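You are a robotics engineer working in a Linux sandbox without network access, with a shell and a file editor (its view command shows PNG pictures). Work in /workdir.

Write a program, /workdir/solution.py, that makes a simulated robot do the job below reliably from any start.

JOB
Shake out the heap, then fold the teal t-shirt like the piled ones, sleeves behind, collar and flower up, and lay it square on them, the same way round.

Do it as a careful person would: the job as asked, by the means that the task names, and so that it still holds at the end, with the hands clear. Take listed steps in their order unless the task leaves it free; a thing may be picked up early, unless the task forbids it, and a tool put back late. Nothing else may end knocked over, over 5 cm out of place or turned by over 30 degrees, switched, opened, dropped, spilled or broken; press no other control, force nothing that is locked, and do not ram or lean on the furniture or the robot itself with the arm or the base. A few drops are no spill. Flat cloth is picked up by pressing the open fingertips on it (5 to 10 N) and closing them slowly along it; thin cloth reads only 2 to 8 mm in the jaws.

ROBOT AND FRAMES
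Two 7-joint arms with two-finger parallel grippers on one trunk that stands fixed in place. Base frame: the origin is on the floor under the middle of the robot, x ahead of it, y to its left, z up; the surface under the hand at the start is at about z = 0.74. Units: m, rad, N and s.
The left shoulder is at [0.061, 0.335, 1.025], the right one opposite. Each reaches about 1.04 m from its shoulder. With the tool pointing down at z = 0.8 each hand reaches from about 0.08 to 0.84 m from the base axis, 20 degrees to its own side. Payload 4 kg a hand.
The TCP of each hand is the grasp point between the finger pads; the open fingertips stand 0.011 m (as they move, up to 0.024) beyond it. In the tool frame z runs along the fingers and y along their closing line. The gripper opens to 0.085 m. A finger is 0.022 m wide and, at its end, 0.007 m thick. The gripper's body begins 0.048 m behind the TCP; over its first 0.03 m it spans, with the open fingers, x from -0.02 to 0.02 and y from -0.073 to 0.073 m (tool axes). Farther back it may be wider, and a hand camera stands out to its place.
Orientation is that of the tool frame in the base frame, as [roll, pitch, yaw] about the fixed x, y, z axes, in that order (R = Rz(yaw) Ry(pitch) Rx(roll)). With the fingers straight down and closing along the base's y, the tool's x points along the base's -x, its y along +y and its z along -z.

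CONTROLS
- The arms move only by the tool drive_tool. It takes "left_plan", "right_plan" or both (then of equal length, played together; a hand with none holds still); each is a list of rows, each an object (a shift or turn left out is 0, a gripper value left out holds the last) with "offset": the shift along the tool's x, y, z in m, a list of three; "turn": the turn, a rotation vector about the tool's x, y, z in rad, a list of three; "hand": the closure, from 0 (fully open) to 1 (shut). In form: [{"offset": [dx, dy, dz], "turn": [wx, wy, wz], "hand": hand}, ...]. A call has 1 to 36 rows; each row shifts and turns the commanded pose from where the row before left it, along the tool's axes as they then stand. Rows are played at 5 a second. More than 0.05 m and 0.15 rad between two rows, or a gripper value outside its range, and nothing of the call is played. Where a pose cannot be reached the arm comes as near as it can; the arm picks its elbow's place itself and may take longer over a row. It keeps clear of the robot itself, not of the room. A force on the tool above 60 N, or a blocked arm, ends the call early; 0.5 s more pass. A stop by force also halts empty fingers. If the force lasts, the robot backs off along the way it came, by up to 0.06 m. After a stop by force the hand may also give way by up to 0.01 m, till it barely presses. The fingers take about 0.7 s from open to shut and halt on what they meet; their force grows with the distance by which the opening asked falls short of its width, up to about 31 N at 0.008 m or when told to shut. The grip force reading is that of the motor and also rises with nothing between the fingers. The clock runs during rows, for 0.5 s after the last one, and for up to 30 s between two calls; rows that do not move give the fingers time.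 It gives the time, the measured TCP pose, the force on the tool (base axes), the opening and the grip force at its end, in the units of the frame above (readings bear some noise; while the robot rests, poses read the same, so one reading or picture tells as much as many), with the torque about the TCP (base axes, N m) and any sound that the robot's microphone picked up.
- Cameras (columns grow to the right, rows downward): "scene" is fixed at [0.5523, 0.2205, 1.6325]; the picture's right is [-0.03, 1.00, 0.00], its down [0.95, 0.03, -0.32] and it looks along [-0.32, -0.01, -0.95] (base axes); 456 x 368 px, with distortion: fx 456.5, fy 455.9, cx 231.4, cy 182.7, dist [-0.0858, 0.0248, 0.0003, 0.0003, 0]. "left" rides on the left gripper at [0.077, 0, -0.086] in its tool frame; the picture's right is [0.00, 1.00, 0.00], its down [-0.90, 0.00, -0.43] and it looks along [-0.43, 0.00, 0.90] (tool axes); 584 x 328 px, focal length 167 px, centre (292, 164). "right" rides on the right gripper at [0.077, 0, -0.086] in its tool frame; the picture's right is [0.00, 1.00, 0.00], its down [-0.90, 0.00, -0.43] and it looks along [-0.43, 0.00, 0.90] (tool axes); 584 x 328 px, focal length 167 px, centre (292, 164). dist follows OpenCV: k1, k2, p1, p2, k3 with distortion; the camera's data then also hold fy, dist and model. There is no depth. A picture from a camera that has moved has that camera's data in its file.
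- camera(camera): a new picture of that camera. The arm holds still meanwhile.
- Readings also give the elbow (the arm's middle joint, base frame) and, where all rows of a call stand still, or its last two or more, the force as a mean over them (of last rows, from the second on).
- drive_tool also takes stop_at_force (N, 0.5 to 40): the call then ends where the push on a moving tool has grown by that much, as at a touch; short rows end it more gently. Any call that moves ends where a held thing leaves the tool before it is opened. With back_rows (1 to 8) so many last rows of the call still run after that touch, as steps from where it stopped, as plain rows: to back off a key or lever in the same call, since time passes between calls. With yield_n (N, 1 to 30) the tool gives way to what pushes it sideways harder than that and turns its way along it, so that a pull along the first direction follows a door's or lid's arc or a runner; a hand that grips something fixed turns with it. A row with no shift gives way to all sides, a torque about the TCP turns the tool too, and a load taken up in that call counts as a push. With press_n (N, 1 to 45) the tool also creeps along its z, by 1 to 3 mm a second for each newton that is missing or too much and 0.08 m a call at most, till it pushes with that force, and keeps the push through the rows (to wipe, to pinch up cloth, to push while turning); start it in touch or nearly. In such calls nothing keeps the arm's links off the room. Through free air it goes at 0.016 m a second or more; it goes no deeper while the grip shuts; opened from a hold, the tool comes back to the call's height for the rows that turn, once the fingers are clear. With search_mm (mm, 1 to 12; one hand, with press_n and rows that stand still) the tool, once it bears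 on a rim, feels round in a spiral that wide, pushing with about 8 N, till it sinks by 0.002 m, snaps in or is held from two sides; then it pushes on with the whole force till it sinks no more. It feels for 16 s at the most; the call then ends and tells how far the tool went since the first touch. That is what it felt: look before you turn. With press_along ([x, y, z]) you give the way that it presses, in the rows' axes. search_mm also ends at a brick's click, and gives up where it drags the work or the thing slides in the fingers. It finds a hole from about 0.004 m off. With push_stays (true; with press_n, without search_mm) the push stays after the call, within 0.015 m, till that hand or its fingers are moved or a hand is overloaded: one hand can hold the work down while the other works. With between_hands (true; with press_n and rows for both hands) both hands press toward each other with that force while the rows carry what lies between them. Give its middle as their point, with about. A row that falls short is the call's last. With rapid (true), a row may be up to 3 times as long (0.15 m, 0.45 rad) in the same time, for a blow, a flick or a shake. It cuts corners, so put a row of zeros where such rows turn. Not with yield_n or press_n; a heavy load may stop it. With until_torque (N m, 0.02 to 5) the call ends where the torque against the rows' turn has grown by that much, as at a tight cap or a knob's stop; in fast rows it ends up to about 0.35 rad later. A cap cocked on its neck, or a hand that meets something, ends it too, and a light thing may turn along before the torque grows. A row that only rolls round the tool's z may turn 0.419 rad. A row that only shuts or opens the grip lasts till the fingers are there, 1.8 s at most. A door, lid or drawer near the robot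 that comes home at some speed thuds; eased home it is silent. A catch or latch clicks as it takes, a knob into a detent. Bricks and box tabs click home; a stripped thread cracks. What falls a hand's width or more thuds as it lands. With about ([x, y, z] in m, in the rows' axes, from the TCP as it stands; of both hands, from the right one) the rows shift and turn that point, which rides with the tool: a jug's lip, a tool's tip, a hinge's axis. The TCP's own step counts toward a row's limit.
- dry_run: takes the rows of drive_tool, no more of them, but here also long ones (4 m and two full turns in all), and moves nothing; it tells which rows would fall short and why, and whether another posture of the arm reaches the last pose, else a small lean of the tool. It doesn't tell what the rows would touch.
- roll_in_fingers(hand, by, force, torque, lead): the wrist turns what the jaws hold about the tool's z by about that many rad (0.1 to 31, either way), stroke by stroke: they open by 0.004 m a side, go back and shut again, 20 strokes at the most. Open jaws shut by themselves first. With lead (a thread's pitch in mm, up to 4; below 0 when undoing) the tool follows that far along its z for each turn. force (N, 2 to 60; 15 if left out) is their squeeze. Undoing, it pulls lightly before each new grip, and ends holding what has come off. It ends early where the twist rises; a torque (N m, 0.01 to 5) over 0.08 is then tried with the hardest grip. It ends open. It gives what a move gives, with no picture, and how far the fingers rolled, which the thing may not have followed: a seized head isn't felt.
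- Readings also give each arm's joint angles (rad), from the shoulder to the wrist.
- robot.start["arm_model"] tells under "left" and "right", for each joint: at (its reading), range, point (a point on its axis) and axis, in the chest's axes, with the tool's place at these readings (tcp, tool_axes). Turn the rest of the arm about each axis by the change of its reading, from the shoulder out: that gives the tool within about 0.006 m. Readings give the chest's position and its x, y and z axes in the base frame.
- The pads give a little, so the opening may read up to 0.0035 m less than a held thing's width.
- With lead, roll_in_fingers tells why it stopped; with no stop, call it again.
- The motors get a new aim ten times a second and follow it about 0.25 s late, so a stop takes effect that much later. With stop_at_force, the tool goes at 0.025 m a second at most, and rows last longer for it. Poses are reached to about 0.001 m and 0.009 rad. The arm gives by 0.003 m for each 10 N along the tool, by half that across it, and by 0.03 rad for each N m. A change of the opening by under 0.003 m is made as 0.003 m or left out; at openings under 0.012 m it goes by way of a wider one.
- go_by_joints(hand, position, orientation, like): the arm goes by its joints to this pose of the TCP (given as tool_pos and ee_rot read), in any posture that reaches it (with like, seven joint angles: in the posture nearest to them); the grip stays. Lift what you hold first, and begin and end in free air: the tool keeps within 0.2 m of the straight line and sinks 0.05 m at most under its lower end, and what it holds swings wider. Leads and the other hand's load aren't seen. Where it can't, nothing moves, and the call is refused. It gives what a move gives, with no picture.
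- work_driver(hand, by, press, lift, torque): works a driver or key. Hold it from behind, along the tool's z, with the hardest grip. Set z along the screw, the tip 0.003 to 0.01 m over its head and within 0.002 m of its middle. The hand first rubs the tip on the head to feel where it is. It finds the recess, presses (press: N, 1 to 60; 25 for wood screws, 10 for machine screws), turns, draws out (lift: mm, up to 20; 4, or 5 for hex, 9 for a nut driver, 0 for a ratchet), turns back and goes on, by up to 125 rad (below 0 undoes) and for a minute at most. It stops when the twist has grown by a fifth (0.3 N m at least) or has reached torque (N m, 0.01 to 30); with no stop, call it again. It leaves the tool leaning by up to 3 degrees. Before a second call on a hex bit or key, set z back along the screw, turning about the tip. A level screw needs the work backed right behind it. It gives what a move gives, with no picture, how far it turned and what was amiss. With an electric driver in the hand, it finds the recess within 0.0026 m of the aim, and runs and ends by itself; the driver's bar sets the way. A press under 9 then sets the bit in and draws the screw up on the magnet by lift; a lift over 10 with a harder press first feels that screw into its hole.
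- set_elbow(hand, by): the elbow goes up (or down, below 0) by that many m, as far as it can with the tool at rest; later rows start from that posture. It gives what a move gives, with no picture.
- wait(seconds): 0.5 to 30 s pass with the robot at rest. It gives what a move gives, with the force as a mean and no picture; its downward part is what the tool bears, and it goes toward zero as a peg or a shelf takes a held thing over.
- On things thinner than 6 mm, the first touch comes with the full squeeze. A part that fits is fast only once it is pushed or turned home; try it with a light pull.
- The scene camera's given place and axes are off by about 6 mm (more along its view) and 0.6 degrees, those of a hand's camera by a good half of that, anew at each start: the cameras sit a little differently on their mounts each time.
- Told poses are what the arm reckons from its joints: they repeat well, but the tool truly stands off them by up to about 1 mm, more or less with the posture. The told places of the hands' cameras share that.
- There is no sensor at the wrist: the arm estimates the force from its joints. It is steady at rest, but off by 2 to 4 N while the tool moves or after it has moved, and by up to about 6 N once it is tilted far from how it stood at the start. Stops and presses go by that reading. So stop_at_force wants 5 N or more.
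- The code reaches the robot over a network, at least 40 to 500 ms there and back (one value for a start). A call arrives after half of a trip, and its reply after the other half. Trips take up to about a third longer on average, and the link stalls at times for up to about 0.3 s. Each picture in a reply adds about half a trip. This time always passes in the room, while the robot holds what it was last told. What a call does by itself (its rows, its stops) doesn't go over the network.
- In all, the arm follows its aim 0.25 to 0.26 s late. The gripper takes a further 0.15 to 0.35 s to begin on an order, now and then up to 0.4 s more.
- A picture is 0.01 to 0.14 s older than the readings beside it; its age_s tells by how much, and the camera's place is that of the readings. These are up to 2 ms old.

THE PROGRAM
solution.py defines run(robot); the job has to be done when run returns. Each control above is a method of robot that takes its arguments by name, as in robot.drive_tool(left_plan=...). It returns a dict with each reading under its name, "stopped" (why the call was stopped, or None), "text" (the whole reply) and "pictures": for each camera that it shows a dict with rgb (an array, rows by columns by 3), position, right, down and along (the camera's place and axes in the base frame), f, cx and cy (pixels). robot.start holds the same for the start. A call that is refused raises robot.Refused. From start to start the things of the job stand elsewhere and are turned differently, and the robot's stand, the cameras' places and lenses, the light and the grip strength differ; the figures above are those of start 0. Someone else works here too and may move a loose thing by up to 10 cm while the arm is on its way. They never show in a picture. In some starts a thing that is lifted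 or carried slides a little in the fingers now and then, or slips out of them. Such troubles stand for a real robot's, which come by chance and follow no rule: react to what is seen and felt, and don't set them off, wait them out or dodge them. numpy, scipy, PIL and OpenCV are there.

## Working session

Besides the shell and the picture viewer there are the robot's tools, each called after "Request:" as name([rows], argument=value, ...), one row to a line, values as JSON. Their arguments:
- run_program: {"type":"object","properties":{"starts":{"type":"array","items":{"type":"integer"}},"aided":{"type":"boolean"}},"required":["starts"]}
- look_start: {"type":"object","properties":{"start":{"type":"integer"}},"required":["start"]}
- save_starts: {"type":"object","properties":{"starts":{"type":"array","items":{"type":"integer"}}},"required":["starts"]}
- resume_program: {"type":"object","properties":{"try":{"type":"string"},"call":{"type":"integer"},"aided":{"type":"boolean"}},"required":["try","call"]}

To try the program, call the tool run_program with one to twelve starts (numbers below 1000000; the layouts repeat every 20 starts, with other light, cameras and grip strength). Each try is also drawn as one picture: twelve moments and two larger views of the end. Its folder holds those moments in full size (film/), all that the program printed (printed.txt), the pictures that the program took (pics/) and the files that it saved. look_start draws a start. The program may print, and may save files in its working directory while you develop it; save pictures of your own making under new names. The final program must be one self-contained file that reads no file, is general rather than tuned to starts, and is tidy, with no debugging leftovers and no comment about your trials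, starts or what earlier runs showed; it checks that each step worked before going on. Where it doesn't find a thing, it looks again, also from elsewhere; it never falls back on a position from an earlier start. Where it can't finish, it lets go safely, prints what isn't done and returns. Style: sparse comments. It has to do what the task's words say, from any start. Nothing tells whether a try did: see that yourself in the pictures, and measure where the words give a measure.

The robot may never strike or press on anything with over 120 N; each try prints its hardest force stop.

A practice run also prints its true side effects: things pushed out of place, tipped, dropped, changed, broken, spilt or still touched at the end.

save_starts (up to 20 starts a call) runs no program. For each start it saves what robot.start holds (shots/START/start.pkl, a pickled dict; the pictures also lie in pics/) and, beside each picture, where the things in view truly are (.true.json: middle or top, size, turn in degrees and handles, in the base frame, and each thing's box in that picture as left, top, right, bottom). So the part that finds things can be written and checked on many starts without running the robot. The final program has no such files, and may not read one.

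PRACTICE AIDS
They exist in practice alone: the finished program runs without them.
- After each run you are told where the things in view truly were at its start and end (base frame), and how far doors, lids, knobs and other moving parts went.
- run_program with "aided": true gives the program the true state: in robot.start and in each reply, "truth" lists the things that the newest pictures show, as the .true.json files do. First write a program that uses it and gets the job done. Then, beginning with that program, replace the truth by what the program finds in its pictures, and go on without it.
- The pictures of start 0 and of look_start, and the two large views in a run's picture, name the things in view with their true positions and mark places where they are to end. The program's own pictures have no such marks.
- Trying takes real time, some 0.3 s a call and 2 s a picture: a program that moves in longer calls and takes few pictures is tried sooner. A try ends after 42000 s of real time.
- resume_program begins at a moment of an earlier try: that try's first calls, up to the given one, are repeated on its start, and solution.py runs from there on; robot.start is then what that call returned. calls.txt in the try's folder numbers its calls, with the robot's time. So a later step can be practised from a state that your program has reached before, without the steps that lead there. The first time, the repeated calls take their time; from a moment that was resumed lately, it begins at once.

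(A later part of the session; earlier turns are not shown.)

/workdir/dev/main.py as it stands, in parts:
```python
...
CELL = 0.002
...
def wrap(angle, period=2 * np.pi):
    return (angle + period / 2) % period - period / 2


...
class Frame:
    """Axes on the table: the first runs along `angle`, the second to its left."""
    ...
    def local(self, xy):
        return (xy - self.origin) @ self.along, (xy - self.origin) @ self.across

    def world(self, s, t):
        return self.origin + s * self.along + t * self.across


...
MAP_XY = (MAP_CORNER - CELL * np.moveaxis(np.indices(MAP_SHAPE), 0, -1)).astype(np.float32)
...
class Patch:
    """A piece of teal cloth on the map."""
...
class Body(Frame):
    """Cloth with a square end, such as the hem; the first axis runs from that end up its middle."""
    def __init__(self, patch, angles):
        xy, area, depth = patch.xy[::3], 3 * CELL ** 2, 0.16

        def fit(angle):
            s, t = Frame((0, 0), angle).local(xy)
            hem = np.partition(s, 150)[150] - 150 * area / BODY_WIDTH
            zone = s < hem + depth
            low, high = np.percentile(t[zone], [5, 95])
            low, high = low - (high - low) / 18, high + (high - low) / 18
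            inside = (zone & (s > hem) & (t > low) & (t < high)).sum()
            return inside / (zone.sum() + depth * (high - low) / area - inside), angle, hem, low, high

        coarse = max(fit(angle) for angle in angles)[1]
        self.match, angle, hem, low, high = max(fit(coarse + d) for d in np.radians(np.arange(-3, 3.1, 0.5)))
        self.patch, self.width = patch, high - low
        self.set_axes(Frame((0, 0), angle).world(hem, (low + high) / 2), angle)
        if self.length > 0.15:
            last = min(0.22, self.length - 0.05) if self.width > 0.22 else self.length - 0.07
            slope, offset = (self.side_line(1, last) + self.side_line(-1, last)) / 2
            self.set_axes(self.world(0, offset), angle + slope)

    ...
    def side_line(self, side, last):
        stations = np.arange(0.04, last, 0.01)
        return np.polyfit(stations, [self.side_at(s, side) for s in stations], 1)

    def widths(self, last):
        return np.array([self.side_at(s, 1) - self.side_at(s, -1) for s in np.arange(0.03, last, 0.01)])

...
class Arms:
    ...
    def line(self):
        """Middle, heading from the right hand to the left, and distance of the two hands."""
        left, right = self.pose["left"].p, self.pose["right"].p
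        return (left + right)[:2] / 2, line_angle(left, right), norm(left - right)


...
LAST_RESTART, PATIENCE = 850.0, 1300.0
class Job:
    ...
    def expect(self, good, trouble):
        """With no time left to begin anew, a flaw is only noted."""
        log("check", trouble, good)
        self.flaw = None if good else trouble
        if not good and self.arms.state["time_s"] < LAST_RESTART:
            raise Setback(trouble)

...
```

```bash
cd /workdir; cp dev/main.py dev/old/main_016.py; cat dev/build.py dev/v6.py dev/final.py; grep -n "def fold_side" -A14 dev/main.py; grep -n "def fold(self" -A26 dev/main.py; grep -n "def check_pile" -A18 dev/main.py
```

```text
import sys, pickle, glob, numpy as np
# build.py variants.py out
starts={}
for f in glob.glob('/workdir/shots/*/start.pkl'):
    s=pickle.load(open(f,'rb')); starts[tuple(np.round(s['left_tool_pos']+s['right_tool_pos'],3).tolist())]=int(f.split('/')[-2])
src=open('/workdir/dev/main.py').read()+open('/workdir/dev/dbg.py').read()+f"STARTS = {starts}\n"+open(sys.argv[1]).read()
open(sys.argv[2] if len(sys.argv)>2 else '/workdir/solution.py','w').write(src)
print(len(starts),'starts known')
VARIANTS = {"all": dict(real=16000, blind=True)}
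import re,sys
src=''.join(l for l in open('/workdir/dev/main.py') if not re.match(r'\s*log\(',l))
open(sys.argv[1] if len(sys.argv)>1 else '/workdir/solution.py','w').write(src)
860:    def fold_side(self, body, side, line, short):
861-        """Folds sleeve and side over a line, given as slope and offset beside the body's axis."""
862-        sleeve = body.local(body.patch.extreme(np.where(body.s > 0.2, side * body.t + 0.2 * body.s, -1.0)))
863-        hem = body.hem_at(body.side_at(0.04, side) - side * 0.025) + 0.022
864-        places = {"left": (sleeve[0], sleeve[1] - side * 0.026), "right": (hem, body.side_at(hem, side) - side * INSET)}
865-        grips, shifts = {}, {}
866-        for hand, (s, t) in places.items():
867-            xy = body.world(s, t)
868-            grips[hand] = plan_grip(hand, xy, easy_facing(hand, xy, body.angle))
869-            shifts[hand] = (2 * (np.polyval(line, s) - t) + side * short[hand]) * body.across
870-        log("side", side, places, shifts)
871-        self.fold_over(self.pinch(grips), shifts, 0.7)
872-
873-    def end_grips(self, body, end_spots, end_angle):
874-        """Grips across the square end of a face-down strip, the left hand on the far side."""
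886:    def fold(self, body):
887-        """The strip is made a little narrow, as its flaps loosen when the packet hangs."""
888-        pile = self.pile
889-        strip = np.array([0.02, pile.width - 0.014])
890-        self.fold_side(body, -1, -strip / 2, SHORT_FIRST)
891-        whole, body = body, self.folded(body)
892-        self.expect(abs(2 * body.width - whole.width - np.polyval(strip, 0.08)) < 0.04,
893-                    "the first side is folded badly")
894-        self.fold_side(body, 1, body.side_line(-1, body.length - 0.07) + strip, SHORT_SECOND)
895-        body = self.folded(body)
896-        widths = body.widths(body.length - 0.06) - pile.width
897-        self.expect(-0.035 < widths.min() and -0.02 < widths.max() < 0.018, "the sides are folded badly")
898-        shift = (2 * (body.length - pile.length - INSET) - SHORT_HEM) * body.along
899-        self.fold_over(self.pinch(self.end_grips(body, None, body.angle - np.pi / 2), layers=2),
900-                       {hand: shift for hand in HANDS}, 0.0)
901-        packet = self.folded(body)
902-        self.expect(abs(packet.length + 0.012 - pile.length) < 0.018 and np.ptp(packet.t) < pile.width + 0.025,
903-                    "the hem is folded badly")
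904-        return packet
905-
906-    def place(self, packet):
907-        """Hangs the packet from its fold and lays it on the pile, turning it over, the collar first."""
908-        if not self.measure_pile(self.pile.origin, self.pile.height):
909-            self.find_pile()
910-        self.rest()
911-        pile = self.pile
912-        angle = pile.angle + np.pi / 2
930:    def check_pile(self):
931-        pile = self.pile
932-        top = self.look_over(pile.origin, pile.height + 0.022)
933-        if top is None:
934-            raise Setback("the shirt does not lie flower up on the pile")
935-        s, t = pile.local(top[1].xy)
936-        beyond = max(np.abs(s).max() - pile.length / 2, np.abs(t).max() - pile.width / 2)
937-        excess = max(np.ptp(s) - pile.length, np.ptp(t) - pile.width)
938-        squareness = len(s) * CELL ** 2 / (np.ptp(s) * np.ptp(t))
939-        along, aside = np.subtract(pile.local(top[2]), pile.local(pile.flower))
940-        log("placed", s.min(), s.max(), t.min(), t.max(), "beyond", beyond, "excess", excess, along, aside, "fill", squareness)
941-        self.expect(beyond < 0.025 and excess < 0.025 and squareness > 0.85
942-                    and -0.018 < along < 0.04 and abs(aside) < 0.025, "the shirt lies askew on the pile")
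943-
944-    def take_back(self):
945-        """Unless the shirt lies on the mat, it has stayed on the pile."""
946-        try:
947-            on_mat = len(self.survey().xy) * CELL ** 2 > 0.02
948-        except Setback:
```

```bash
cd /workdir; cat dev/dbg.py; sed -n 384,404p solution.py
```

```text
import json, time, sys, traceback
class Enough(Exception): pass
class Spy:
    """Development wrapper: logs every call to log.txt."""
    def __init__(self, robot):
        self._r = robot; self.start = robot.start; self.Refused = robot.Refused
        self._n = 0; self._t0 = time.time(); self._f = open("log.txt", "a", buffering=1); self.truth = None; self.t = 0
        self._truth(robot.start)
    def note(self, *a):
        def fmt(x):
            if isinstance(x, dict): return "{" + ", ".join(f"{k}: {fmt(v)}" for k, v in x.items()) + "}"
            if isinstance(x, (np.ndarray, float, np.floating, tuple)): return str(np.round(np.asarray(x, float), 3).tolist())
            return str(x)
        self._f.write("# " + " ".join(fmt(x) for x in a) + "\n")
    def _truth(self, r):
        for t in r.get("truth", []) or []:
            if t["name"] == "teal t-shirt": self.truth = t; return t
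    def __getattr__(self, name):
        def call(**kw):
            if time.time() - self._t0 > OPT.get("real", 1e9): raise Enough()
            f = sys._getframe(1); names = []
            while f and len(names) < 11: names.append(f.f_code.co_name); f = f.f_back
            tag = "/".join([n for n in names if n not in ("call", "_run_code", "_run_module_as_main", "rest", "play", "move", "look", "carry", "run", "main_run", "<dictcomp>", "<module>", "flatten", "attempt", "flower_near", "<listcomp>", "<genexpr>")][:3][::-1])
            r = getattr(self._r, name)(**kw); self._n += 1; self.t = r.get("time_s") or self.t
            s = f"{self._n} t={self.t} rt={time.time()-self._t0:.0f} [{tag}] {name} "
            if name == "camera":
                cam = kw["camera"]; pic = r["pictures"][cam]; fn = f"c{self._n:03d}_{cam}"
                cv2.imwrite(fn + ".png", np.ascontiguousarray(pic["rgb"][:, :, ::-1]))
                meta = {k: (v.tolist() if hasattr(v, "tolist") else v) for k, v in pic.items() if k != "rgb"}
                t = self._truth(r); meta["truth"] = r.get("truth"); meta["tag"] = tag
                meta["hands"] = self.__dict__.get("_hands")
                json.dump(meta, open(fn + ".json", "w"))
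                s += cam
                if t: s += f" own={t['own_corners']} neck={t.get('neck')} open={t['lies_open']} top={t['top_z']}"
            else:
                s += " ".join(f"{k}={len(v) if k.endswith('plan') else v}" for k, v in kw.items() if k not in ("like", "position", "orientation"))
                if r.get("stopped"): s += " STOP " + r["stopped"][:110]
                extra = [l for l in r["text"].split("\n") if l and not l.startswith(("time_s", "left_", "right_", "left joints", "right joints", "chest", "stopped"))]
                if extra: s += " || " + " | ".join(extra)[:400]
                if "left_tool_pos" in r:
                    self._hands = {h: [r[h + "_tool_pos"], r[h + "_ee_rot"], r[h + "_gripper_width"]] for h in HANDS}
                    for h in HANDS:
                        if h + "_plan" in kw or kw.get("hand") == h:
                            want = JOB[0].arms.pose[h] if JOB else None
                            err = ""
                            if want is not None and name == "drive_tool":
                                da = Rot.from_matrix(tool_axes(want).T @ Rot.from_euler("xyz", r[h + "_ee_rot"]).as_matrix()).magnitude()
                                err = f" err={np.round(1000*(r[h+'_tool_pos']-want.p)).astype(int).tolist()},{da:.2f}"
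                            s += f"\n      {h[0]} p={np.round(r[h+'_tool_pos'],3).tolist()}{err} F={r[h+'_force']} w={r[h+'_gripper_width']} g={r[h+'_gripper_force']} q={np.round(r[h+'_joint angles'],1).tolist()} e={np.round(r[h+'_elbow'],2).tolist()}"
            self._f.write(s + "\n")
            if name == "drive_tool" and not OPT.get("blind"):
                held = [h for h in HANDS if 0.001 < r[h + "_gripper_width"] < 0.025]
                if held and "shake_out" not in tag and "stretch" not in tag:
                    cams = held if "pinch" in tag else ["scene"] + held[-1:]
                    if any(k in tag for k in ("spread", "next_corners")): cams = ["scene"] if "pinch" not in tag else []
                    for cam in cams: self.camera(camera=cam)
            return r
        return call
SPY, JOB, OPT = [], [], {}
def log(*a): SPY[0].note(*a)
def run(robot):
    spy = Spy(robot); SPY[:] = [spy]
    key = tuple(np.round(list(robot.start["left_tool_pos"]) + list(robot.start["right_tool_pos"]), 3).tolist())
    OPT.clear(); OPT.update(VARIANTS.get("all", {})); OPT.update(VARIANTS.get(STARTS.get(key), {}))
    globals().update({k: v for k, v in OPT.items() if k.isupper()})
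    log("options", STARTS.get(key), str(OPT))
    job = Job(spy); JOB[:] = [job]
    try:
        trouble = OPT.get("main", Job.run)(job)
        log("END", trouble); print("end:", trouble)
    except Setback as e:
        log("NOT DONE", e); print("Not done:", e)
        job.put_down(); job.survey()
    except Enough:
        log("ENOUGH"); print("time cap")
    except Exception:
        log(traceback.format_exc()); print(traceback.format_exc()[-400:])
    def call(self, control, **arguments):
        try:
            self.state = getattr(self.robot, control)(**arguments)
        except self.robot.Refused as refusal:
            for hand in HANDS:
                self.read_pose(hand)
            raise Setback(f"a move was refused: {refusal}")
        return not self.state["stopped"]

    def go_by_joints(self, hand, pose):
        """Takes up the home posture with the wrist rolled to the pose; rows would swing the elbow out."""
        rpy = Rot.from_matrix(tool_axes(pose)).as_euler("xyz")
        like = POSTURE[hand] + [SIDE[hand] * (azimuth(hand, pose.p) - pose.facing)]
        self.call("go_by_joints", hand=hand, position=pose.p.tolist(), orientation=rpy.tolist(), like=like)
        self.pose[hand] = pose
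        self.read_pose(hand)

    def play(self, rows, **options):
        """rows: for each row, hand -> (pose, opening or None). True if all of them were played."""
        for first in range(0, len(rows), 36):
            plans, rapid = {}, False
```

```bash
cd /workdir; python3 - <<'E'
p='dev/main.py'; s=open(p).read()
def rep(a,b):
    global s
    assert s.count(a)==1,a
    s=s.replace(a,b)
rep('''        grips, shifts = {}, {}
        for hand, (s, t) in places.items():''','''        grips, shifts, normal = {}, {}, body.across - line[0] * body.along
        for hand, (s, t) in places.items():''')
rep("+ side * short[hand]) * body.across","+ side * short[hand]) * normal")
rep('''"""The strip is made a little narrow, as its flaps loosen when the packet hangs."""''',
    '''"""The strip narrows toward the hem, so that the hem's corners end well inside the packet."""''')
rep("np.array([0.02, pile.width - 0.014])","np.array([0.08, pile.width - 0.031])")
rep('''self.expect(-0.035 < widths.min() and -0.02 < widths.max() < 0.018, "the sides are folded badly")''',
    '''self.expect(-0.05 < widths.min() and -0.018 < widths.max() < 0.02 and widths[0] < widths.max() - 0.01,
                    "the sides are folded badly")''')
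rep("if self.width > 0.22 else","if self.width > 0.205 else")
rep('''        squareness = len(s) * CELL ** 2 / (np.ptp(s) * np.ptp(t))
''','''        _, size, degrees = cv2.minAreaRect(top[1].xy.astype(np.float32))
        squareness, turn = len(s) * CELL ** 2 / np.prod(size), wrap(np.radians(degrees) - pile.angle, np.pi / 2)
''')
rep('''"fill", squareness)''','''"fill", squareness, "turn", turn)''')
rep("squareness > 0.85\n","squareness > 0.85 and abs(turn) < 0.14\n")
open(p,'w').write(s)
E
cat > dev/v7.py <<'E'
VARIANTS = {"all": dict(real=11000, blind=True, LAST_RESTART=0.0)}
E
python3 dev/build.py dev/v7.py; python3 -m py_compile solution.py; diff dev/old/main_016.py dev/main.py; ls dev; grep -n "log(" dev/main.py | tail -12
```

```text
32 starts known
206c206
<             last = min(0.22, self.length - 0.05) if self.width > 0.22 else self.length - 0.07
---
>             last = min(0.22, self.length - 0.05) if self.width > 0.205 else self.length - 0.07
865c865
<         grips, shifts = {}, {}
---
>         grips, shifts, normal = {}, {}, body.across - line[0] * body.along
869c869
<             shifts[hand] = (2 * (np.polyval(line, s) - t) + side * short[hand]) * body.across
---
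>             shifts[hand] = (2 * (np.polyval(line, s) - t) + side * short[hand]) * normal
887c887
<         """The strip is made a little narrow, as its flaps loosen when the packet hangs."""
---
>         """The strip narrows toward the hem, so that the hem's corners end well inside the packet."""
889c889
<         strip = np.array([0.02, pile.width - 0.014])
---
>         strip = np.array([0.08, pile.width - 0.031])
897c897,898
<         self.expect(-0.035 < widths.min() and -0.02 < widths.max() < 0.018, "the sides are folded badly")
---
>         self.expect(-0.05 < widths.min() and -0.018 < widths.max() < 0.02 and widths[0] < widths.max() - 0.01,
>                     "the sides are folded badly")
938c939,940
<         squareness = len(s) * CELL ** 2 / (np.ptp(s) * np.ptp(t))
---
>         _, size, degrees = cv2.minAreaRect(top[1].xy.astype(np.float32))
>         squareness, turn = len(s) * CELL ** 2 / np.prod(size), wrap(np.radians(degrees) - pile.angle, np.pi / 2)
940,941c942,943
<         log("placed", s.min(), s.max(), t.min(), t.max(), "beyond", beyond, "excess", excess, along, aside, "fill", squareness)
<         self.expect(beyond < 0.025 and excess < 0.025 and squareness > 0.85
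---
>         log("placed", s.min(), s.max(), t.min(), t.max(), "beyond", beyond, "excess", excess, along, aside, "fill", squareness, "turn", turn)
>         self.expect(beyond < 0.025 and excess < 0.025 and squareness > 0.85 and abs(turn) < 0.14
base.py
build.py
chain.py
common.py
crease.py
dbg.py
ends.py
fin.py
fin3.py
final.py
heaps
hh.py
ikdata.pkl
kin.py
main.py
old
om.py
petal.py
sheet.py
sim.py
sl.sh
stages.py
stages2.py
sv.sh
tbody.py
tfin.py
tfin2.py
tlen.py
tlen2.py
tpile.py
tpile2.py
v0.py
v1.py
v2.py
v3.py
v4.py
v5.py
v6.py
v7.py
v_arm.py
507:        log("check", trouble, good)
575:            log("pile", self.pile.origin, np.degrees(self.pile.angle), self.pile.length, self.pile.width, height)
582:        log("pile seen", seen and seen[2] - self.pile.flower)
605:        log("drift", hand, -CELL * shifts[best], float(misfit[best]))
696:        log("stretched", slack, hold.span)
777:        log("hem", "face up" if face_up else "face down", "left far" if left_far else "left near")
820:        log("ready?", body.length, body.widths(0.22).min(), np.ptp(body.widths(0.22)))
830:            log("body", body.match, body.width, body.length, np.degrees(body.angle), body.origin)
870:        log("side", side, places, shifts)
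883:        log("folded", body.match, body.width, body.length, np.degrees(body.angle), body.origin, body.widths(body.length - 0.02)[::3])
942:        log("placed", s.min(), s.max(), t.min(), t.max(), "beyond", beyond, "excess", excess, along, aside, "fill", squareness, "turn", turn)
979:                log("setback", setback)
```

```bash
cd /workdir; python3 - <<'E'
ns={}; exec(open('dev/main.py').read(),ns); globals().update({k:v for k,v in ns.items() if not k.startswith('__')})
for ang in (88,97):
    f=Frame((0.53,0.05),np.radians(ang)); s,t=f.local(MAP_XY)
    m=(s>0)&(s<0.425)&(np.abs(t)<(0.15+0.08*s)/2)
    b=Body(Patch(m),f.angle+np.radians(np.arange(-9,10,3))+0.02)
    print(np.degrees(b.angle)-ang,f.local(b.origin),b.width,b.length,np.round(b.widths(b.length-0.06)[::4]-0.181,3))
    m=(s>0)&(s<0.425)&(t>-(0.15+0.08*s)/2)&(t<0.16+0.09*(s>0.3))
    b=Body(Patch(m),f.angle+np.radians(np.arange(-9,10,3))); line=b.side_line(-1,b.length-0.07)+np.array([0.08,0.15])
    print(' half',np.degrees(b.angle)-ang,b.width,2*b.width-0.32-0.1564,[np.round(f.local(b.world(x,np.polyval(line,x))),3) for x in (0.03,0.35)])
E
```

```text
0.14628631637295086 (np.float64(0.007400438373201277), np.float64(-0.0006152780985300535)) 0.1561782354941479 0.4176665805541445 [-0.029 -0.026 -0.023 -0.021 -0.017 -0.013 -0.009 -0.006 -0.003]
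 half -1.1083372873618487 0.23808748733421548 -0.00022502533156906757 [array([0.034, 0.077]), array([0.354, 0.089])]
-0.003109883188670892 (np.float64(0.006322614411106195), np.float64(0.00017182694591354812)) 0.15663606389602314 0.41866150110420036 [-0.029 -0.025 -0.022 -0.019 -0.015 -0.013 -0.009 -0.006 -0.003]
 half -1.1525183431113817 0.23827079781552762 0.0001415956310552302 [array([0.033, 0.076]), array([0.353, 0.089])]
```

Request:
run_program(starts=[142,147,156,154,141,159], aided=true)

```text
start 142: the program ran to its end; ended at 241 s after 95 calls; force stops 0; side effects: none; picture: runs/017_start142/film.png
truly, at the start (base frame, m): teal t-shirt middle [0.435, 0.313, 0.775], its own corners (two of the hem, then the upper outer ends) [[0.428, 0.269, 0.741], [0.408, 0.319, 0.742], [0.426, 0.429, 0.741], [0.493, 0.273, 0.741]], the middle of its top edge [0.436, 0.342, 0.797], 18% lying open
truly, at the end (base frame, m): teal t-shirt middle [0.424, -0.305, 0.805], its own corners (two of the hem, then the upper outer ends) [[0.515, -0.285, 0.802], [0.536, -0.34, 0.793], [0.456, -0.266, 0.8], [0.463, -0.316, 0.804]], the middle of its top edge [0.531, -0.296, 0.795], 25% lying open; folded teal t-shirt middle [0.445, -0.301, 0.78], turned -86.0 degrees; folded teal t-shirt middle [0.447, -0.307, 0.759], turned -88.0 degrees; pile board middle [0.444, -0.306, 0.744], turned -87.0 degrees
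truly, parts that move: stock room door turns from 0 (shut) to 100 (open) degrees: 92 at the start, 92 to 92 on the way, 92 at the end; stock room door lever turns from 0 (shut) to 40 (open) degrees: -0 at the start, -0 to -0 on the way, -0 at the end
end: None

start 147: the program ran to its end; ended at 280 s after 95 calls; force stops 0; side effects: none; picture: runs/017_start147/film.png
truly, at the start (base frame, m): teal t-shirt middle [0.432, 0.317, 0.772], its own corners (two of the hem, then the upper outer ends) [[0.511, 0.321, 0.741], [0.439, 0.312, 0.741], [0.383, 0.415, 0.741], [0.487, 0.24, 0.741]], the middle of its top edge [0.348, 0.339, 0.745], 20% lying open; folded teal t-shirt middle [0.422, -0.227, 0.78], turned -88.0 degrees; folded teal t-shirt middle [0.422, -0.235, 0.759], turned -91.0 degrees; pile board middle [0.421, -0.232, 0.744], turned -89.0 degrees
truly, at the end (base frame, m): teal t-shirt middle [0.405, -0.222, 0.805], its own corners (two of the hem, then the upper outer ends) [[0.49, -0.18, 0.798], [0.495, -0.242, 0.796], [0.43, -0.182, 0.803], [0.449, -0.235, 0.805]], the middle of its top edge [0.52, -0.208, 0.792], 26% lying open; folded teal t-shirt middle [0.422, -0.227, 0.78], turned -88.0 degrees; folded teal t-shirt middle [0.422, -0.235, 0.759], turned -91.0 degrees; pile board middle [0.421, -0.232, 0.744], turned -89.0 degrees
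truly, parts that move: stock room door turns from 0 (shut) to 100 (open) degrees: 92 at the start, 92 to 92 on the way, 92 at the end; stock room door lever turns from 0 (shut) to 40 (open) degrees: -0 at the start, -0 to -0 on the way, -0 at the end
end: None

start 156: the program ran to its end; ended at 380 s after 128 calls; force stops 0; side effects: none; picture: runs/017_start156/film.png
truly, at the start (base frame, m): teal t-shirt middle [0.438, 0.335, 0.772], its own corners (two of the hem, then the upper outer ends) [[0.359, 0.331, 0.741], [0.431, 0.34, 0.741], [0.487, 0.237, 0.741], [0.383, 0.412, 0.741]], the middle of its top edge [0.522, 0.313, 0.745], 20% lying open; folded teal t-shirt middle [0.43, -0.159, 0.78], turned -96.0 degrees; folded teal t-shirt middle [0.427, -0.173, 0.759], turned -99.0 degrees; pile board middle [0.428, -0.164, 0.744], turned -97.0 degrees
truly, at the end (base frame, m): teal t-shirt middle [0.413, -0.15, 0.806], its own corners (two of the hem, then the upper outer ends) [[0.499, -0.136, 0.807], [0.505, -0.207, 0.798], [0.448, -0.15, 0.795], [0.454, -0.103, 0.812]], the middle of its top edge [0.525, -0.155, 0.792], 27% lying open; folded teal t-shirt middle [0.43, -0.159, 0.78], turned -96.0 degrees; folded teal t-shirt middle [0.427, -0.173, 0.759], turned -99.0 degrees; pile board middle [0.428, -0.164, 0.744], turned -97.0 degrees
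truly, parts that move: stock room door turns from 0 (shut) to 100 (open) degrees: 92 at the start, 92 to 92 on the way, 92 at the end; stock room door lever turns from 0 (shut) to 40 (open) degrees: -0 at the start, -0 to -0 on the way, -0 at the end
end: None

start 154: the program ran to its end; ended at 233 s after 95 calls; force stops 0; side effects: none; picture: runs/017_start154/film.png
truly, at the start (base frame, m): teal t-shirt middle [0.432, 0.317, 0.772], its own corners (two of the hem, then the upper outer ends) [[0.511, 0.321, 0.741], [0.439, 0.312, 0.741], [0.383, 0.415, 0.741], [0.487, 0.24, 0.741]], the middle of its top edge [0.348, 0.339, 0.745], 20% lying open; folded teal t-shirt middle [0.399, -0.221, 0.78], turned -89.0 degrees; folded teal t-shirt middle [0.398, -0.229, 0.759], turned -91.0 degrees; pile board middle [0.398, -0.226, 0.744], turned -90.0 degrees
truly, at the end (base frame, m): teal t-shirt middle [0.387, -0.222, 0.806], its own corners (two of the hem, then the upper outer ends) [[0.466, -0.202, 0.8], [0.483, -0.261, 0.796], [0.424, -0.228, 0.799], [0.44, -0.205, 0.811]], the middle of its top edge [0.505, -0.216, 0.792], 27% lying open; folded teal t-shirt middle [0.399, -0.221, 0.78], turned -89.0 degrees; folded teal t-shirt middle [0.398, -0.229, 0.759], turned -91.0 degrees; pile board middle [0.398, -0.226, 0.744], turned -90.0 degrees
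truly, parts that move: stock room door turns from 0 (shut) to 100 (open) degrees: 92 at the start, 92 to 92 on the way, 92 at the end; stock room door lever turns from 0 (shut) to 40 (open) degrees: -0 at the start, -0 to -0 on the way, -0 at the end
end: None

start 141: the program ran to its end; ended at 288 s after 107 calls; force stops 0; side effects: none; picture: runs/017_start141/film.png
truly, at the start (base frame, m): teal t-shirt middle [0.435, 0.313, 0.775], its own corners (two of the hem, then the upper outer ends) [[0.428, 0.269, 0.741], [0.408, 0.319, 0.742], [0.426, 0.428, 0.741], [0.493, 0.273, 0.741]], the middle of its top edge [0.436, 0.342, 0.797], 18% lying open; folded teal t-shirt middle [0.42, -0.247, 0.78], turned -99.0 degrees; folded teal t-shirt middle [0.417, -0.26, 0.759], turned -102.0 degrees; pile board middle [0.418, -0.252, 0.744], turned -101.0 degrees
truly, at the end (base frame, m): teal t-shirt middle [0.411, -0.247, 0.807], its own corners (two of the hem, then the upper outer ends) [[0.508, -0.199, 0.792], [0.469, -0.285, 0.796], [0.485, -0.299, 0.815], [0.469, -0.191, 0.809]], the middle of its top edge [0.52, -0.262, 0.792], 27% lying open; folded teal t-shirt middle [0.42, -0.247, 0.78], turned -99.0 degrees; folded teal t-shirt middle [0.417, -0.26, 0.759], turned -102.0 degrees; pile board middle [0.418, -0.252, 0.744], turned -101.0 degrees
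truly, parts that move: stock room door turns from 0 (shut) to 100 (open) degrees: 92 at the start, 92 to 92 on the way, 92 at the end; stock room door lever turns from 0 (shut) to 40 (open) degrees: -0 at the start, -0 to -0 on the way, -0 at the end
end: None

start 159: the program ran to its end; ended at 259 s after 97 calls; force stops 0; side effects: none; picture: runs/017_start159/film.png
truly, at the start (base frame, m): teal t-shirt middle [0.435, 0.339, 0.775], its own corners (two of the hem, then the upper outer ends) [[0.442, 0.383, 0.741], [0.462, 0.333, 0.742], [0.445, 0.223, 0.741], [0.377, 0.379, 0.741]], the middle of its top edge [0.434, 0.309, 0.797], 18% lying open; folded teal t-shirt middle [0.418, -0.231, 0.78], turned -97.0 degrees; folded teal t-shirt middle [0.416, -0.245, 0.759], turned -100.0 degrees; pile board middle [0.416, -0.236, 0.744], turned -98.0 degrees
truly, at the end (base frame, m): teal t-shirt middle [0.405, -0.234, 0.807], its own corners (two of the hem, then the upper outer ends) [[0.486, -0.236, 0.806], [0.48, -0.285, 0.798], [0.447, -0.202, 0.804], [0.448, -0.219, 0.812]], the middle of its top edge [0.514, -0.26, 0.792], 27% lying open; folded teal t-shirt middle [0.418, -0.231, 0.78], turned -97.0 degrees; folded teal t-shirt middle [0.416, -0.245, 0.759], turned -100.0 degrees; pile board middle [0.416, -0.236, 0.744], turned -98.0 degrees
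truly, parts that move: stock room door turns from 0 (shut) to 100 (open) degrees: 92 at the start, 92 to 92 on the way, 92 at the end; stock room door lever turns from 0 (shut) to 40 (open) degrees: -0 at the start, -0 to -0 on the way, -0 at the end
end: None
```

```bash
cd /workdir; (cd dev; python3 final.py); grep -h -E "^# (placed|check .*False|setback)" runs/017*/log.txt; python3 dev/stages2.py /tmp/a.png runs/017*; python3 dev/ends.py /tmp/c.png runs/017*; python3 dev/fin.py /tmp/b.png runs/017*/
```

```text
# placed -0.109 0.108 -0.091 0.091 beyond 0.001 excess 0.002 0.017 -0.009 fill 0.891 turn 0.047
# check the hem is folded badly False
# placed -0.12 0.096 -0.094 0.085 beyond 0.013 excess 0.002 -0.008 -0.003 fill 0.893 turn 0.012
# placed -0.113 0.104 -0.082 0.101 beyond 0.01 excess 0.002 0.001 0.005 fill 0.902 turn 0.009
# placed -0.109 0.116 -0.09 0.089 beyond 0.009 excess 0.011 0.013 -0.001 fill 0.893 turn 0.07
# setback the cloth slipped out
# placed -0.114 0.098 -0.087 0.1 beyond 0.01 excess 0.007 -0.002 0.006 fill 0.906 turn 0.051
# placed -0.111 0.107 -0.095 0.083 beyond 0.005 excess 0.001 0.013 -0.007 fill 0.92 turn -0.045
017_start141 flat [[0.164, 0.159], [-0.163, -0.159]] near [0.085 0.093 0.092] far [-0.069 -0.077 -0.086] w [0.155 0.17  0.178] L 0.431 pk 0.211 ang 96 -3.2 x 0.50 y 0.40
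017_start142 flat [[0.155, 0.16], [-0.156, -0.16]] near [0.075 0.084 0.09 ] far [-0.076 -0.084 -0.09 ] w [0.151 0.167 0.18 ] L 0.434 pk 0.224 ang 91 0.6 x 0.53 y 0.43
017_start147 flat [[0.159, 0.158], [-0.158, -0.158]] near [0.072 0.083 0.087] far [-0.08  -0.086 -0.092] w [0.152 0.169 0.179] L 0.428 pk 0.208 ang 90 -2.3 x 0.54 y 0.44
017_start154 flat [[0.159, 0.157], [-0.16, -0.156]] near [0.075 0.08  0.079] far [-0.074 -0.089 -0.103] w [0.149 0.169 0.181] L 0.426 pk 0.202 ang 87 -0.4 x 0.55 y 0.44
017_start156 flat [[0.157, 0.156], [-0.156, -0.155]] near [0.076 0.087 0.094] far [-0.08  -0.092 -0.098] w [0.156 0.18  0.192] L 0.424 pk 0.206 ang 86 -2.6 x 0.56 y 0.45
017_start159 flat [[0.157, 0.158], [-0.155, -0.157]] near [0.074 0.089 0.093] far [-0.075 -0.083 -0.091] w [0.149 0.172 0.185] L 0.423 pk 0.213 ang 90 -2.5 x 0.53 y 0.43
017_start141 104 beyond 0.001 excess 0.001 sq 0.881 own 0.891 ang   2.8 along  0.017 aside -0.009 out 0.007 size 0.214 0.183
017_start142 092 beyond 0.012 excess 0.001 sq 0.893 own 0.894 ang   0.2 along -0.008 aside -0.002 out 0.004 size 0.215 0.178
017_start147 092 beyond 0.010 excess 0.002 sq 0.901 own 0.903 ang   0.6 along  0.001 aside  0.006 out 0.004 size 0.216 0.183
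017_start154 092 beyond 0.009 excess 0.010 sq 0.886 own 0.895 ang   4.3 along  0.013 aside -0.001 out 0.004 size 0.223 0.180
017_start156 125 beyond 0.010 excess 0.007 sq 0.900 own 0.904 ang   3.0 along -0.003 aside  0.006 out 0.006 size 0.210 0.188
017_start159 094 beyond 0.005 excess 0.001 sq 0.915 own 0.920 ang  -2.4 along  0.013 aside -0.007 out 0.004 size 0.215 0.179
```

View /tmp/a.png

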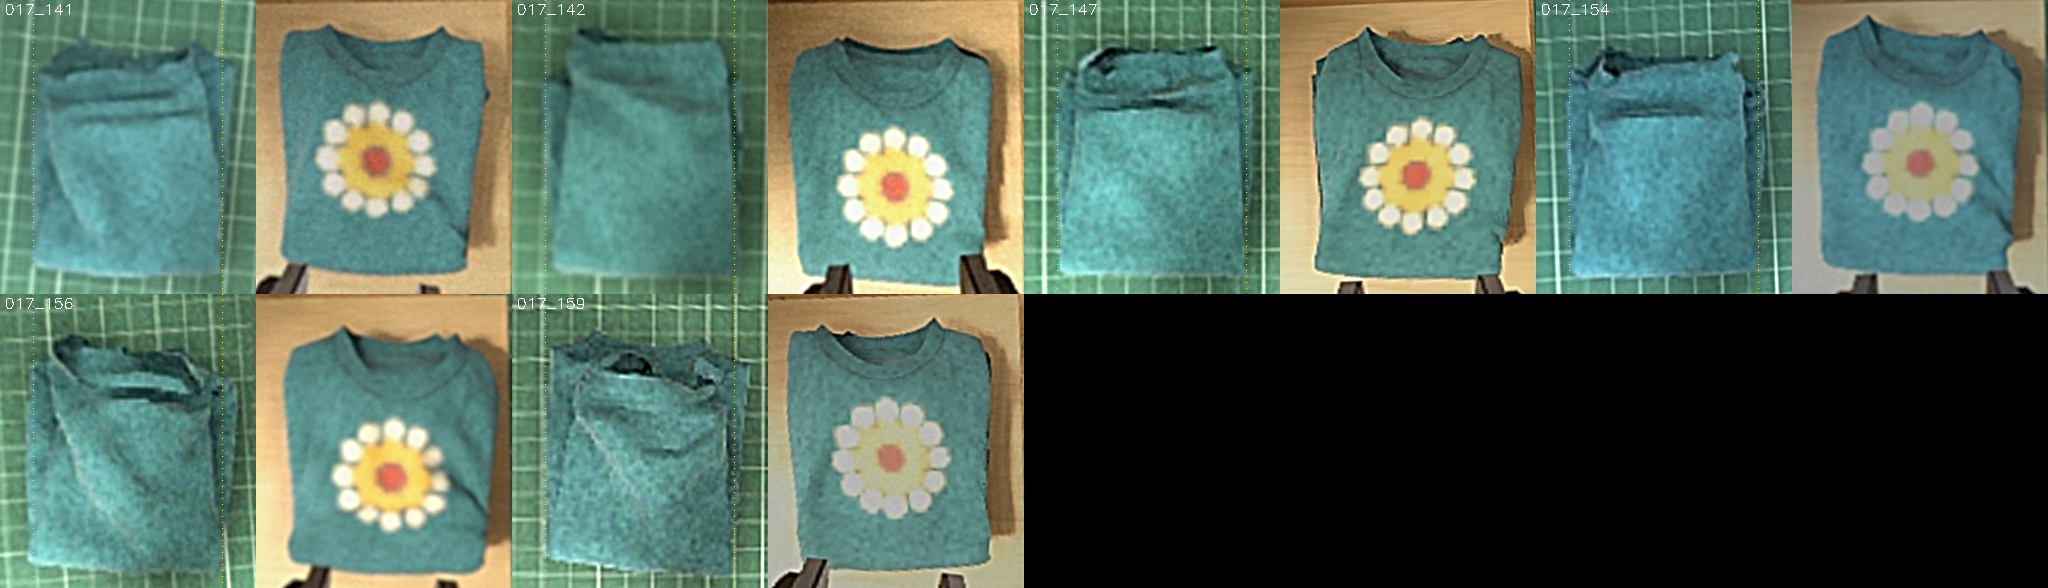

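View /tmp/b.png

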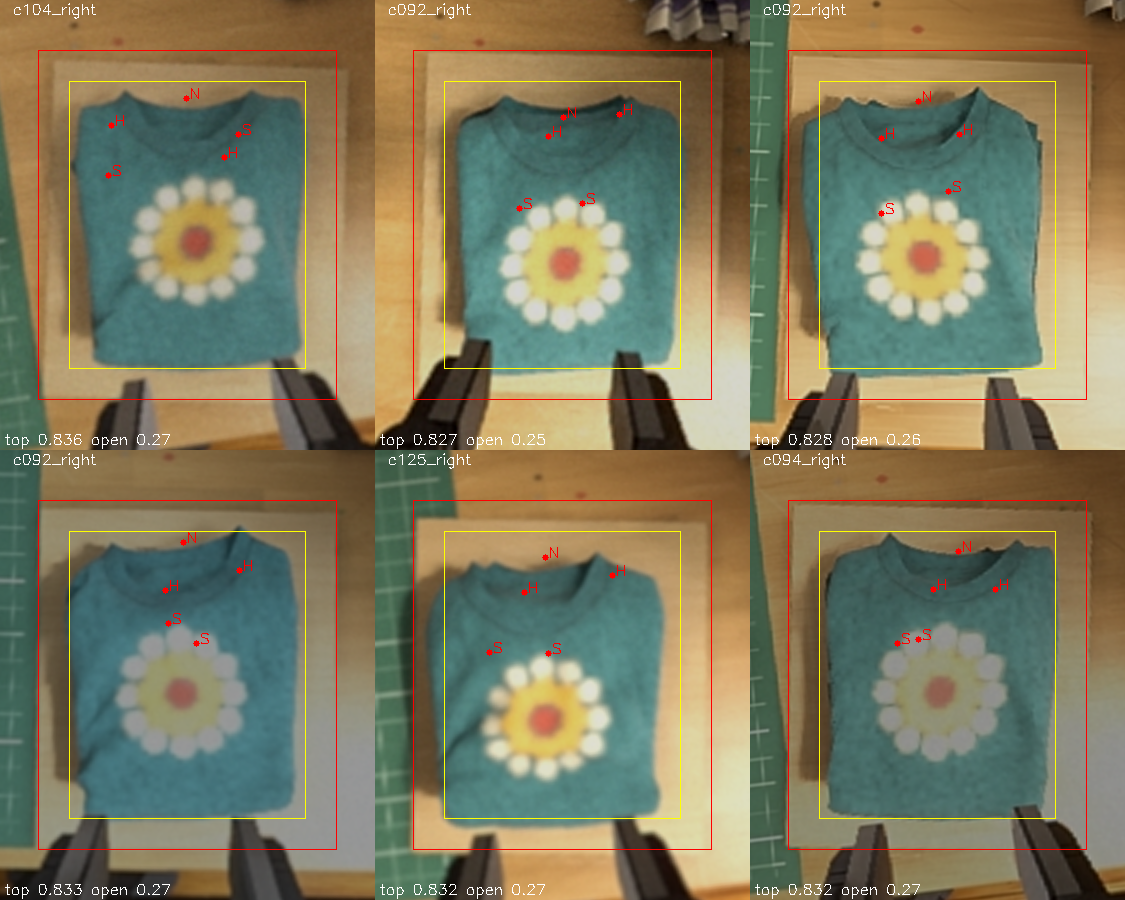

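```bash
cd /workdir; grep -n -B16 -A14 "setback" runs/017_start156/log.txt | cut -c1-260; for v in 013_start100 014_start202 015_start130; do echo "=== $v"; diff <(sed -n '/def end_grips/,/def check_pile/p' runs/$v/solution.py) <(sed -n '/def end_grips/,/def check_pile/p' dev/main.py) | grep -v "^[0-9-]"; done; diff <(sed -n '/^JAWS/,/def put_down/p' runs/014_start202/solution.py) <(sed -n '/^JAWS/,/def put_down/p' dev/main.py)
```

```text
44-23 t=61.0 rt=532 [shake_out/pinch] drive_tool right_plan=3 rapid=True
45-      r p=[0.452, 0.152, 0.876] err=[0, 0, 2],0.01 F=[1.2, 1.1, -1.6] w=0.0564 g=0.1 q=[0.9, 0.9, -0.0, 1.0, 0.0, 1.2, 0.2] e=[0.27, -0.09, 1.29]
46-24 t=61.0 rt=544 [shake_out/pinch/drift] camera right own=[[0.479, 0.233, 0.741], [0.496, 0.288, 0.742], [0.693, 0.496, 0.85], [0.462, 0.13, 0.743]] neck=[0.643, 0.297, 0.741] open=0.31 top=0.866
47-# drift right [-0.0, -0.002] 0.013
48-25 t=71.1 rt=835 [shake_out/pinch] drive_tool right_plan=8
49-      r p=[0.451, 0.151, 0.766] err=[-1, 1, 1],0.01 F=[2.8, 1.3, 1.7] w=0.006 g=5.0 q=[0.9, 1.0, -0.0, 1.1, 0.0, 1.0, 0.2] e=[0.29, -0.06, 1.25]
50-26 t=74.5 rt=945 [shake_out/spread] drive_tool left_plan=8 right_plan=8 rapid=True
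51-      l p=[0.6, 0.393, 1.179] err=[0, 0, -1],0.01 F=[1.9, -1.0, -0.1] w=0.0039 g=34.5 q=[0.1, 0.5, 0.5, 0.8, -0.3, 1.8, -1.3] e=[0.27, 0.32, 1.39]
52-      r p=[0.6, -0.014, 1.179] err=[0, -1, -1],0.00 F=[-0.1, 0.5, -0.8] w=0.006 g=4.2 q=[0.5, 0.6, -0.1, 0.7, 0.1, 1.5, 1.0] e=[0.26, -0.23, 1.38]
53-27 t=78.0 rt=1039 [shake_out/spread/stretch] drive_tool left_plan=20 right_plan=20 stop_at_force=5 STOP stopped in row 12 (right hand): the force on the tool changed by as much as was asked; the commanded pose now 
54-      l p=[0.6, 0.441, 1.179] err=[0, -49, -1],0.06 F=[-0.7, 0.2, -0.2] w=0.0039 g=34.6 q=[0.0, 0.5, 0.5, 0.8, -0.2, 1.7, -1.2] e=[0.27, 0.33, 1.39]
55-      r p=[0.599, -0.06, 1.178] err=[-1, 50, -2],0.06 F=[1.9, 0.9, -1.4] w=0.0048 g=0.2 q=[0.4, 0.5, -0.1, 0.8, 0.1, 1.6, 1.1] e=[0.26, -0.25, 1.39]
56-# stretched 0.406 0.484
57-28 t=83.6 rt=1185 [shake_out/spread] drive_tool left_plan=18 right_plan=18 rapid=True
58-      l p=[0.301, 0.52, 0.776] err=[1, 1, 1],0.01 F=[1.0, -1.6, 1.0] w=0.0039 g=35.2 q=[-0.5, 0.5, 0.2, 2.3, -0.4, 0.3, -0.5] e=[0.24, 0.44, 1.39]
59-      r p=[0.3, 0.032, 0.775] err=[0, -3, 0],0.01 F=[1.3, -0.1, -0.7] w=0.0 g=28.3 q=[0.9, 0.7, -0.1, 1.9, 0.1, 0.6, 0.5] e=[0.23, -0.12, 1.35]
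60:# setback the cloth slipped out
61-29 t=86.8 rt=1241 [put_down/let_go] drive_tool left_plan=3 right_plan=3
62-      l p=[0.3, 0.52, 0.836] err=[0, 1, 1],0.00 F=[0.1, -1.0, 1.9] w=0.0852 g=0.1 q=[-0.2, 0.4, 0.5, 2.3, -0.2, 0.4, -0.8] e=[0.2, 0.36, 1.42]
63-      r p=[0.299, 0.033, 0.835] err=[-1, -2, 0],0.01 F=[1.8, 0.0, -0.1] w=0.0852 g=0.1 q=[0.9, 0.6, -0.1, 1.8, 0.1, 0.7, 0.5] e=[0.21, -0.15, 1.38]
64-30 t=89.3 rt=1249 [survey] drive_tool left_plan=7 right_plan=7 rapid=True
65-      l p=[0.464, 0.289, 1.165] err=[-1, -1, 0],0.01 F=[1.8, -1.4, 0.4] w=0.0852 g=0.1 q=[0.5, 0.2, 0.4, 1.3, -0.1, 1.6, -0.9] e=[0.12, 0.31, 1.44]
66-      r p=[0.43, -0.081, 1.042] err=[0, -1, 2],0.01 F=[1.1, 1.0, -1.0] w=0.0852 g=0.0 q=[0.6, 0.3, 0.1, 1.5, -0.0, 1.3, 0.3] e=[0.16, -0.26, 1.43]
67-31 t=92.8 rt=1259 [survey/go_by_joints] go_by_joints hand=left
68-      l p=[0.466, 0.291, 1.164] F=[0.8, -2.5, 0.2] w=0.0852 g=0.1 q=[0.2, 0.2, 0.1, 1.3, -0.0, 1.6, -0.1] e=[0.12, 0.32, 1.44]
69-32 t=96.6 rt=1269 [survey/go_by_joints] go_by_joints hand=right
70-      r p=[0.43, -0.08, 1.039] F=[1.3, -0.2, -0.9] w=0.0852 g=0.1 q=[0.6, 0.3, -0.0, 1.5, -0.0, 1.2, -0.6] e=[0.16, -0.27, 1.43]
71-33 t=96.6 rt=1273 [survey] camera right own=[[0.473, 0.431, 0.742], [0.571, 0.588, 0.744], [0.3, 0.523, 0.748], [0.616, 0.368, 0.741]] neck=[0.508, 0.549, 0.767] open=0.35 top=0.792
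72-# pile seen [-0.001, 0.001]
73-34 t=96.6 rt=1277 [survey] camera left own=[[0.473, 0.431, 0.742], [0.571, 0.588, 0.744], [0.3, 0.523, 0.748], [0.616, 0.368, 0.741]] neck=[0.508, 0.549, 0.767] open=0.35 top=0.792
74-# body 0.815 0.243 0.341 170.929 [0.624, 0.456]
=== 013_start100
>         if body.length < 0.15:
>             raise Setback("the folded shirt has lost its shape")
<         """The strip is made a little narrow, as its flaps loosen when the packet hangs."""
>         """The strip narrows toward the hem, so that the hem's corners end well inside the packet."""
<         strip = np.array([0.02, pile.width - NARROW])
<         self.fold_side(body, -1, -strip / 2, SHORT[0])
>         strip = np.array([0.08, pile.width - 0.031])
>         self.fold_side(body, -1, -strip / 2, SHORT_FIRST)
<         self.expect(abs(2 * body.width - whole.width - np.polyval(strip, 0.08)) < 0.04, "the first side is folded badly")
<         self.fold_side(body, 1, body.side_line(-1, body.length - 0.07) + strip, SHORT[1])
>         self.expect(abs(2 * body.width - whole.width - np.polyval(strip, 0.08)) < 0.04,
>                     "the first side is folded badly")
>         self.fold_side(body, 1, body.side_line(-1, body.length - 0.07) + strip, SHORT_SECOND)
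<         self.expect(-0.035 < widths.min() and -0.02 < widths.max() < 0.018, "the sides are folded badly")
<         shift = (2 * (body.length - pile.length - INSET) - HEM_SHORT) * body.along
>         self.expect(-0.05 < widths.min() and -0.018 < widths.max() < 0.02 and widths[0] < widths.max() - 0.01,
>                     "the sides are folded badly")
>         shift = (2 * (body.length - pile.length - INSET) - SHORT_HEM) * body.along
<         self.expect(abs(packet.length - pile.length) < 0.018 and np.ptp(packet.t) < pile.width + 0.025,
>         self.expect(abs(packet.length + 0.012 - pile.length) < 0.018 and np.ptp(packet.t) < pile.width + 0.025,
<         self.pinch(self.end_grips(packet, ends, angle), PLACE_JAWS, layers=4)
>         self.pinch(self.end_grips(packet, ends, angle), layers=4)
<         end = DROP[0] - packet.length / 2
>         end = 0.031 - packet.length / 2
<                    hold.at(pile.world(end + 0.04, -0.004), pile.height + DROP[1] + 0.018, step=0.04),
<                    hold.at(pile.world(end, -0.004), pile.height + DROP[1], step=0.02))
>                    hold.at(pile.world(end + 0.04, -0.004), pile.height + 0.081, step=0.04),
>                    hold.at(pile.world(end, -0.004), pile.height + 0.063, step=0.02))
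=== 014_start202
<         """The strip is made a little narrow, as its flaps loosen when the packet hangs."""
>         """The strip narrows toward the hem, so that the hem's corners end well inside the packet."""
<         strip = np.array([0.02, pile.width - 0.014])
>         strip = np.array([0.08, pile.width - 0.031])
<         self.expect(-0.035 < widths.min() and -0.02 < widths.max() < 0.018, "the sides are folded badly")
>         self.expect(-0.05 < widths.min() and -0.018 < widths.max() < 0.02 and widths[0] < widths.max() - 0.01,
>                     "the sides are folded badly")
<         end = 0.022 - packet.length / 2
>         end = 0.031 - packet.length / 2
<                    hold.at(pile.world(end + 0.04, -0.004), pile.height + 0.078, step=0.04),
<                    hold.at(pile.world(end, -0.004), pile.height + 0.06, step=0.02))
>                    hold.at(pile.world(end + 0.04, -0.004), pile.height + 0.081, step=0.04),
>                    hold.at(pile.world(end, -0.004), pile.height + 0.063, step=0.02))
=== 015_start130
<         """The strip is made a little narrow, as its flaps loosen when the packet hangs."""
>         """The strip narrows toward the hem, so that the hem's corners end well inside the packet."""
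<         strip = np.array([0.02, pile.width - 0.014])
>         strip = np.array([0.08, pile.width - 0.031])
<         self.expect(-0.035 < widths.min() and -0.02 < widths.max() < 0.018, "the sides are folded badly")
>         self.expect(-0.05 < widths.min() and -0.018 < widths.max() < 0.02 and widths[0] < widths.max() - 0.01,
>                     "the sides are folded badly")
<         end = 0.03 - packet.length / 2
>         end = 0.031 - packet.length / 2
<                    hold.at(pile.world(end + 0.04, -0.004), pile.height + 0.088, step=0.04),
<                    hold.at(pile.world(end, -0.004), pile.height + 0.07, step=0.02))
>                    hold.at(pile.world(end + 0.04, -0.004), pile.height + 0.081, step=0.04),
>                    hold.at(pile.world(end, -0.004), pile.height + 0.063, step=0.02))
```

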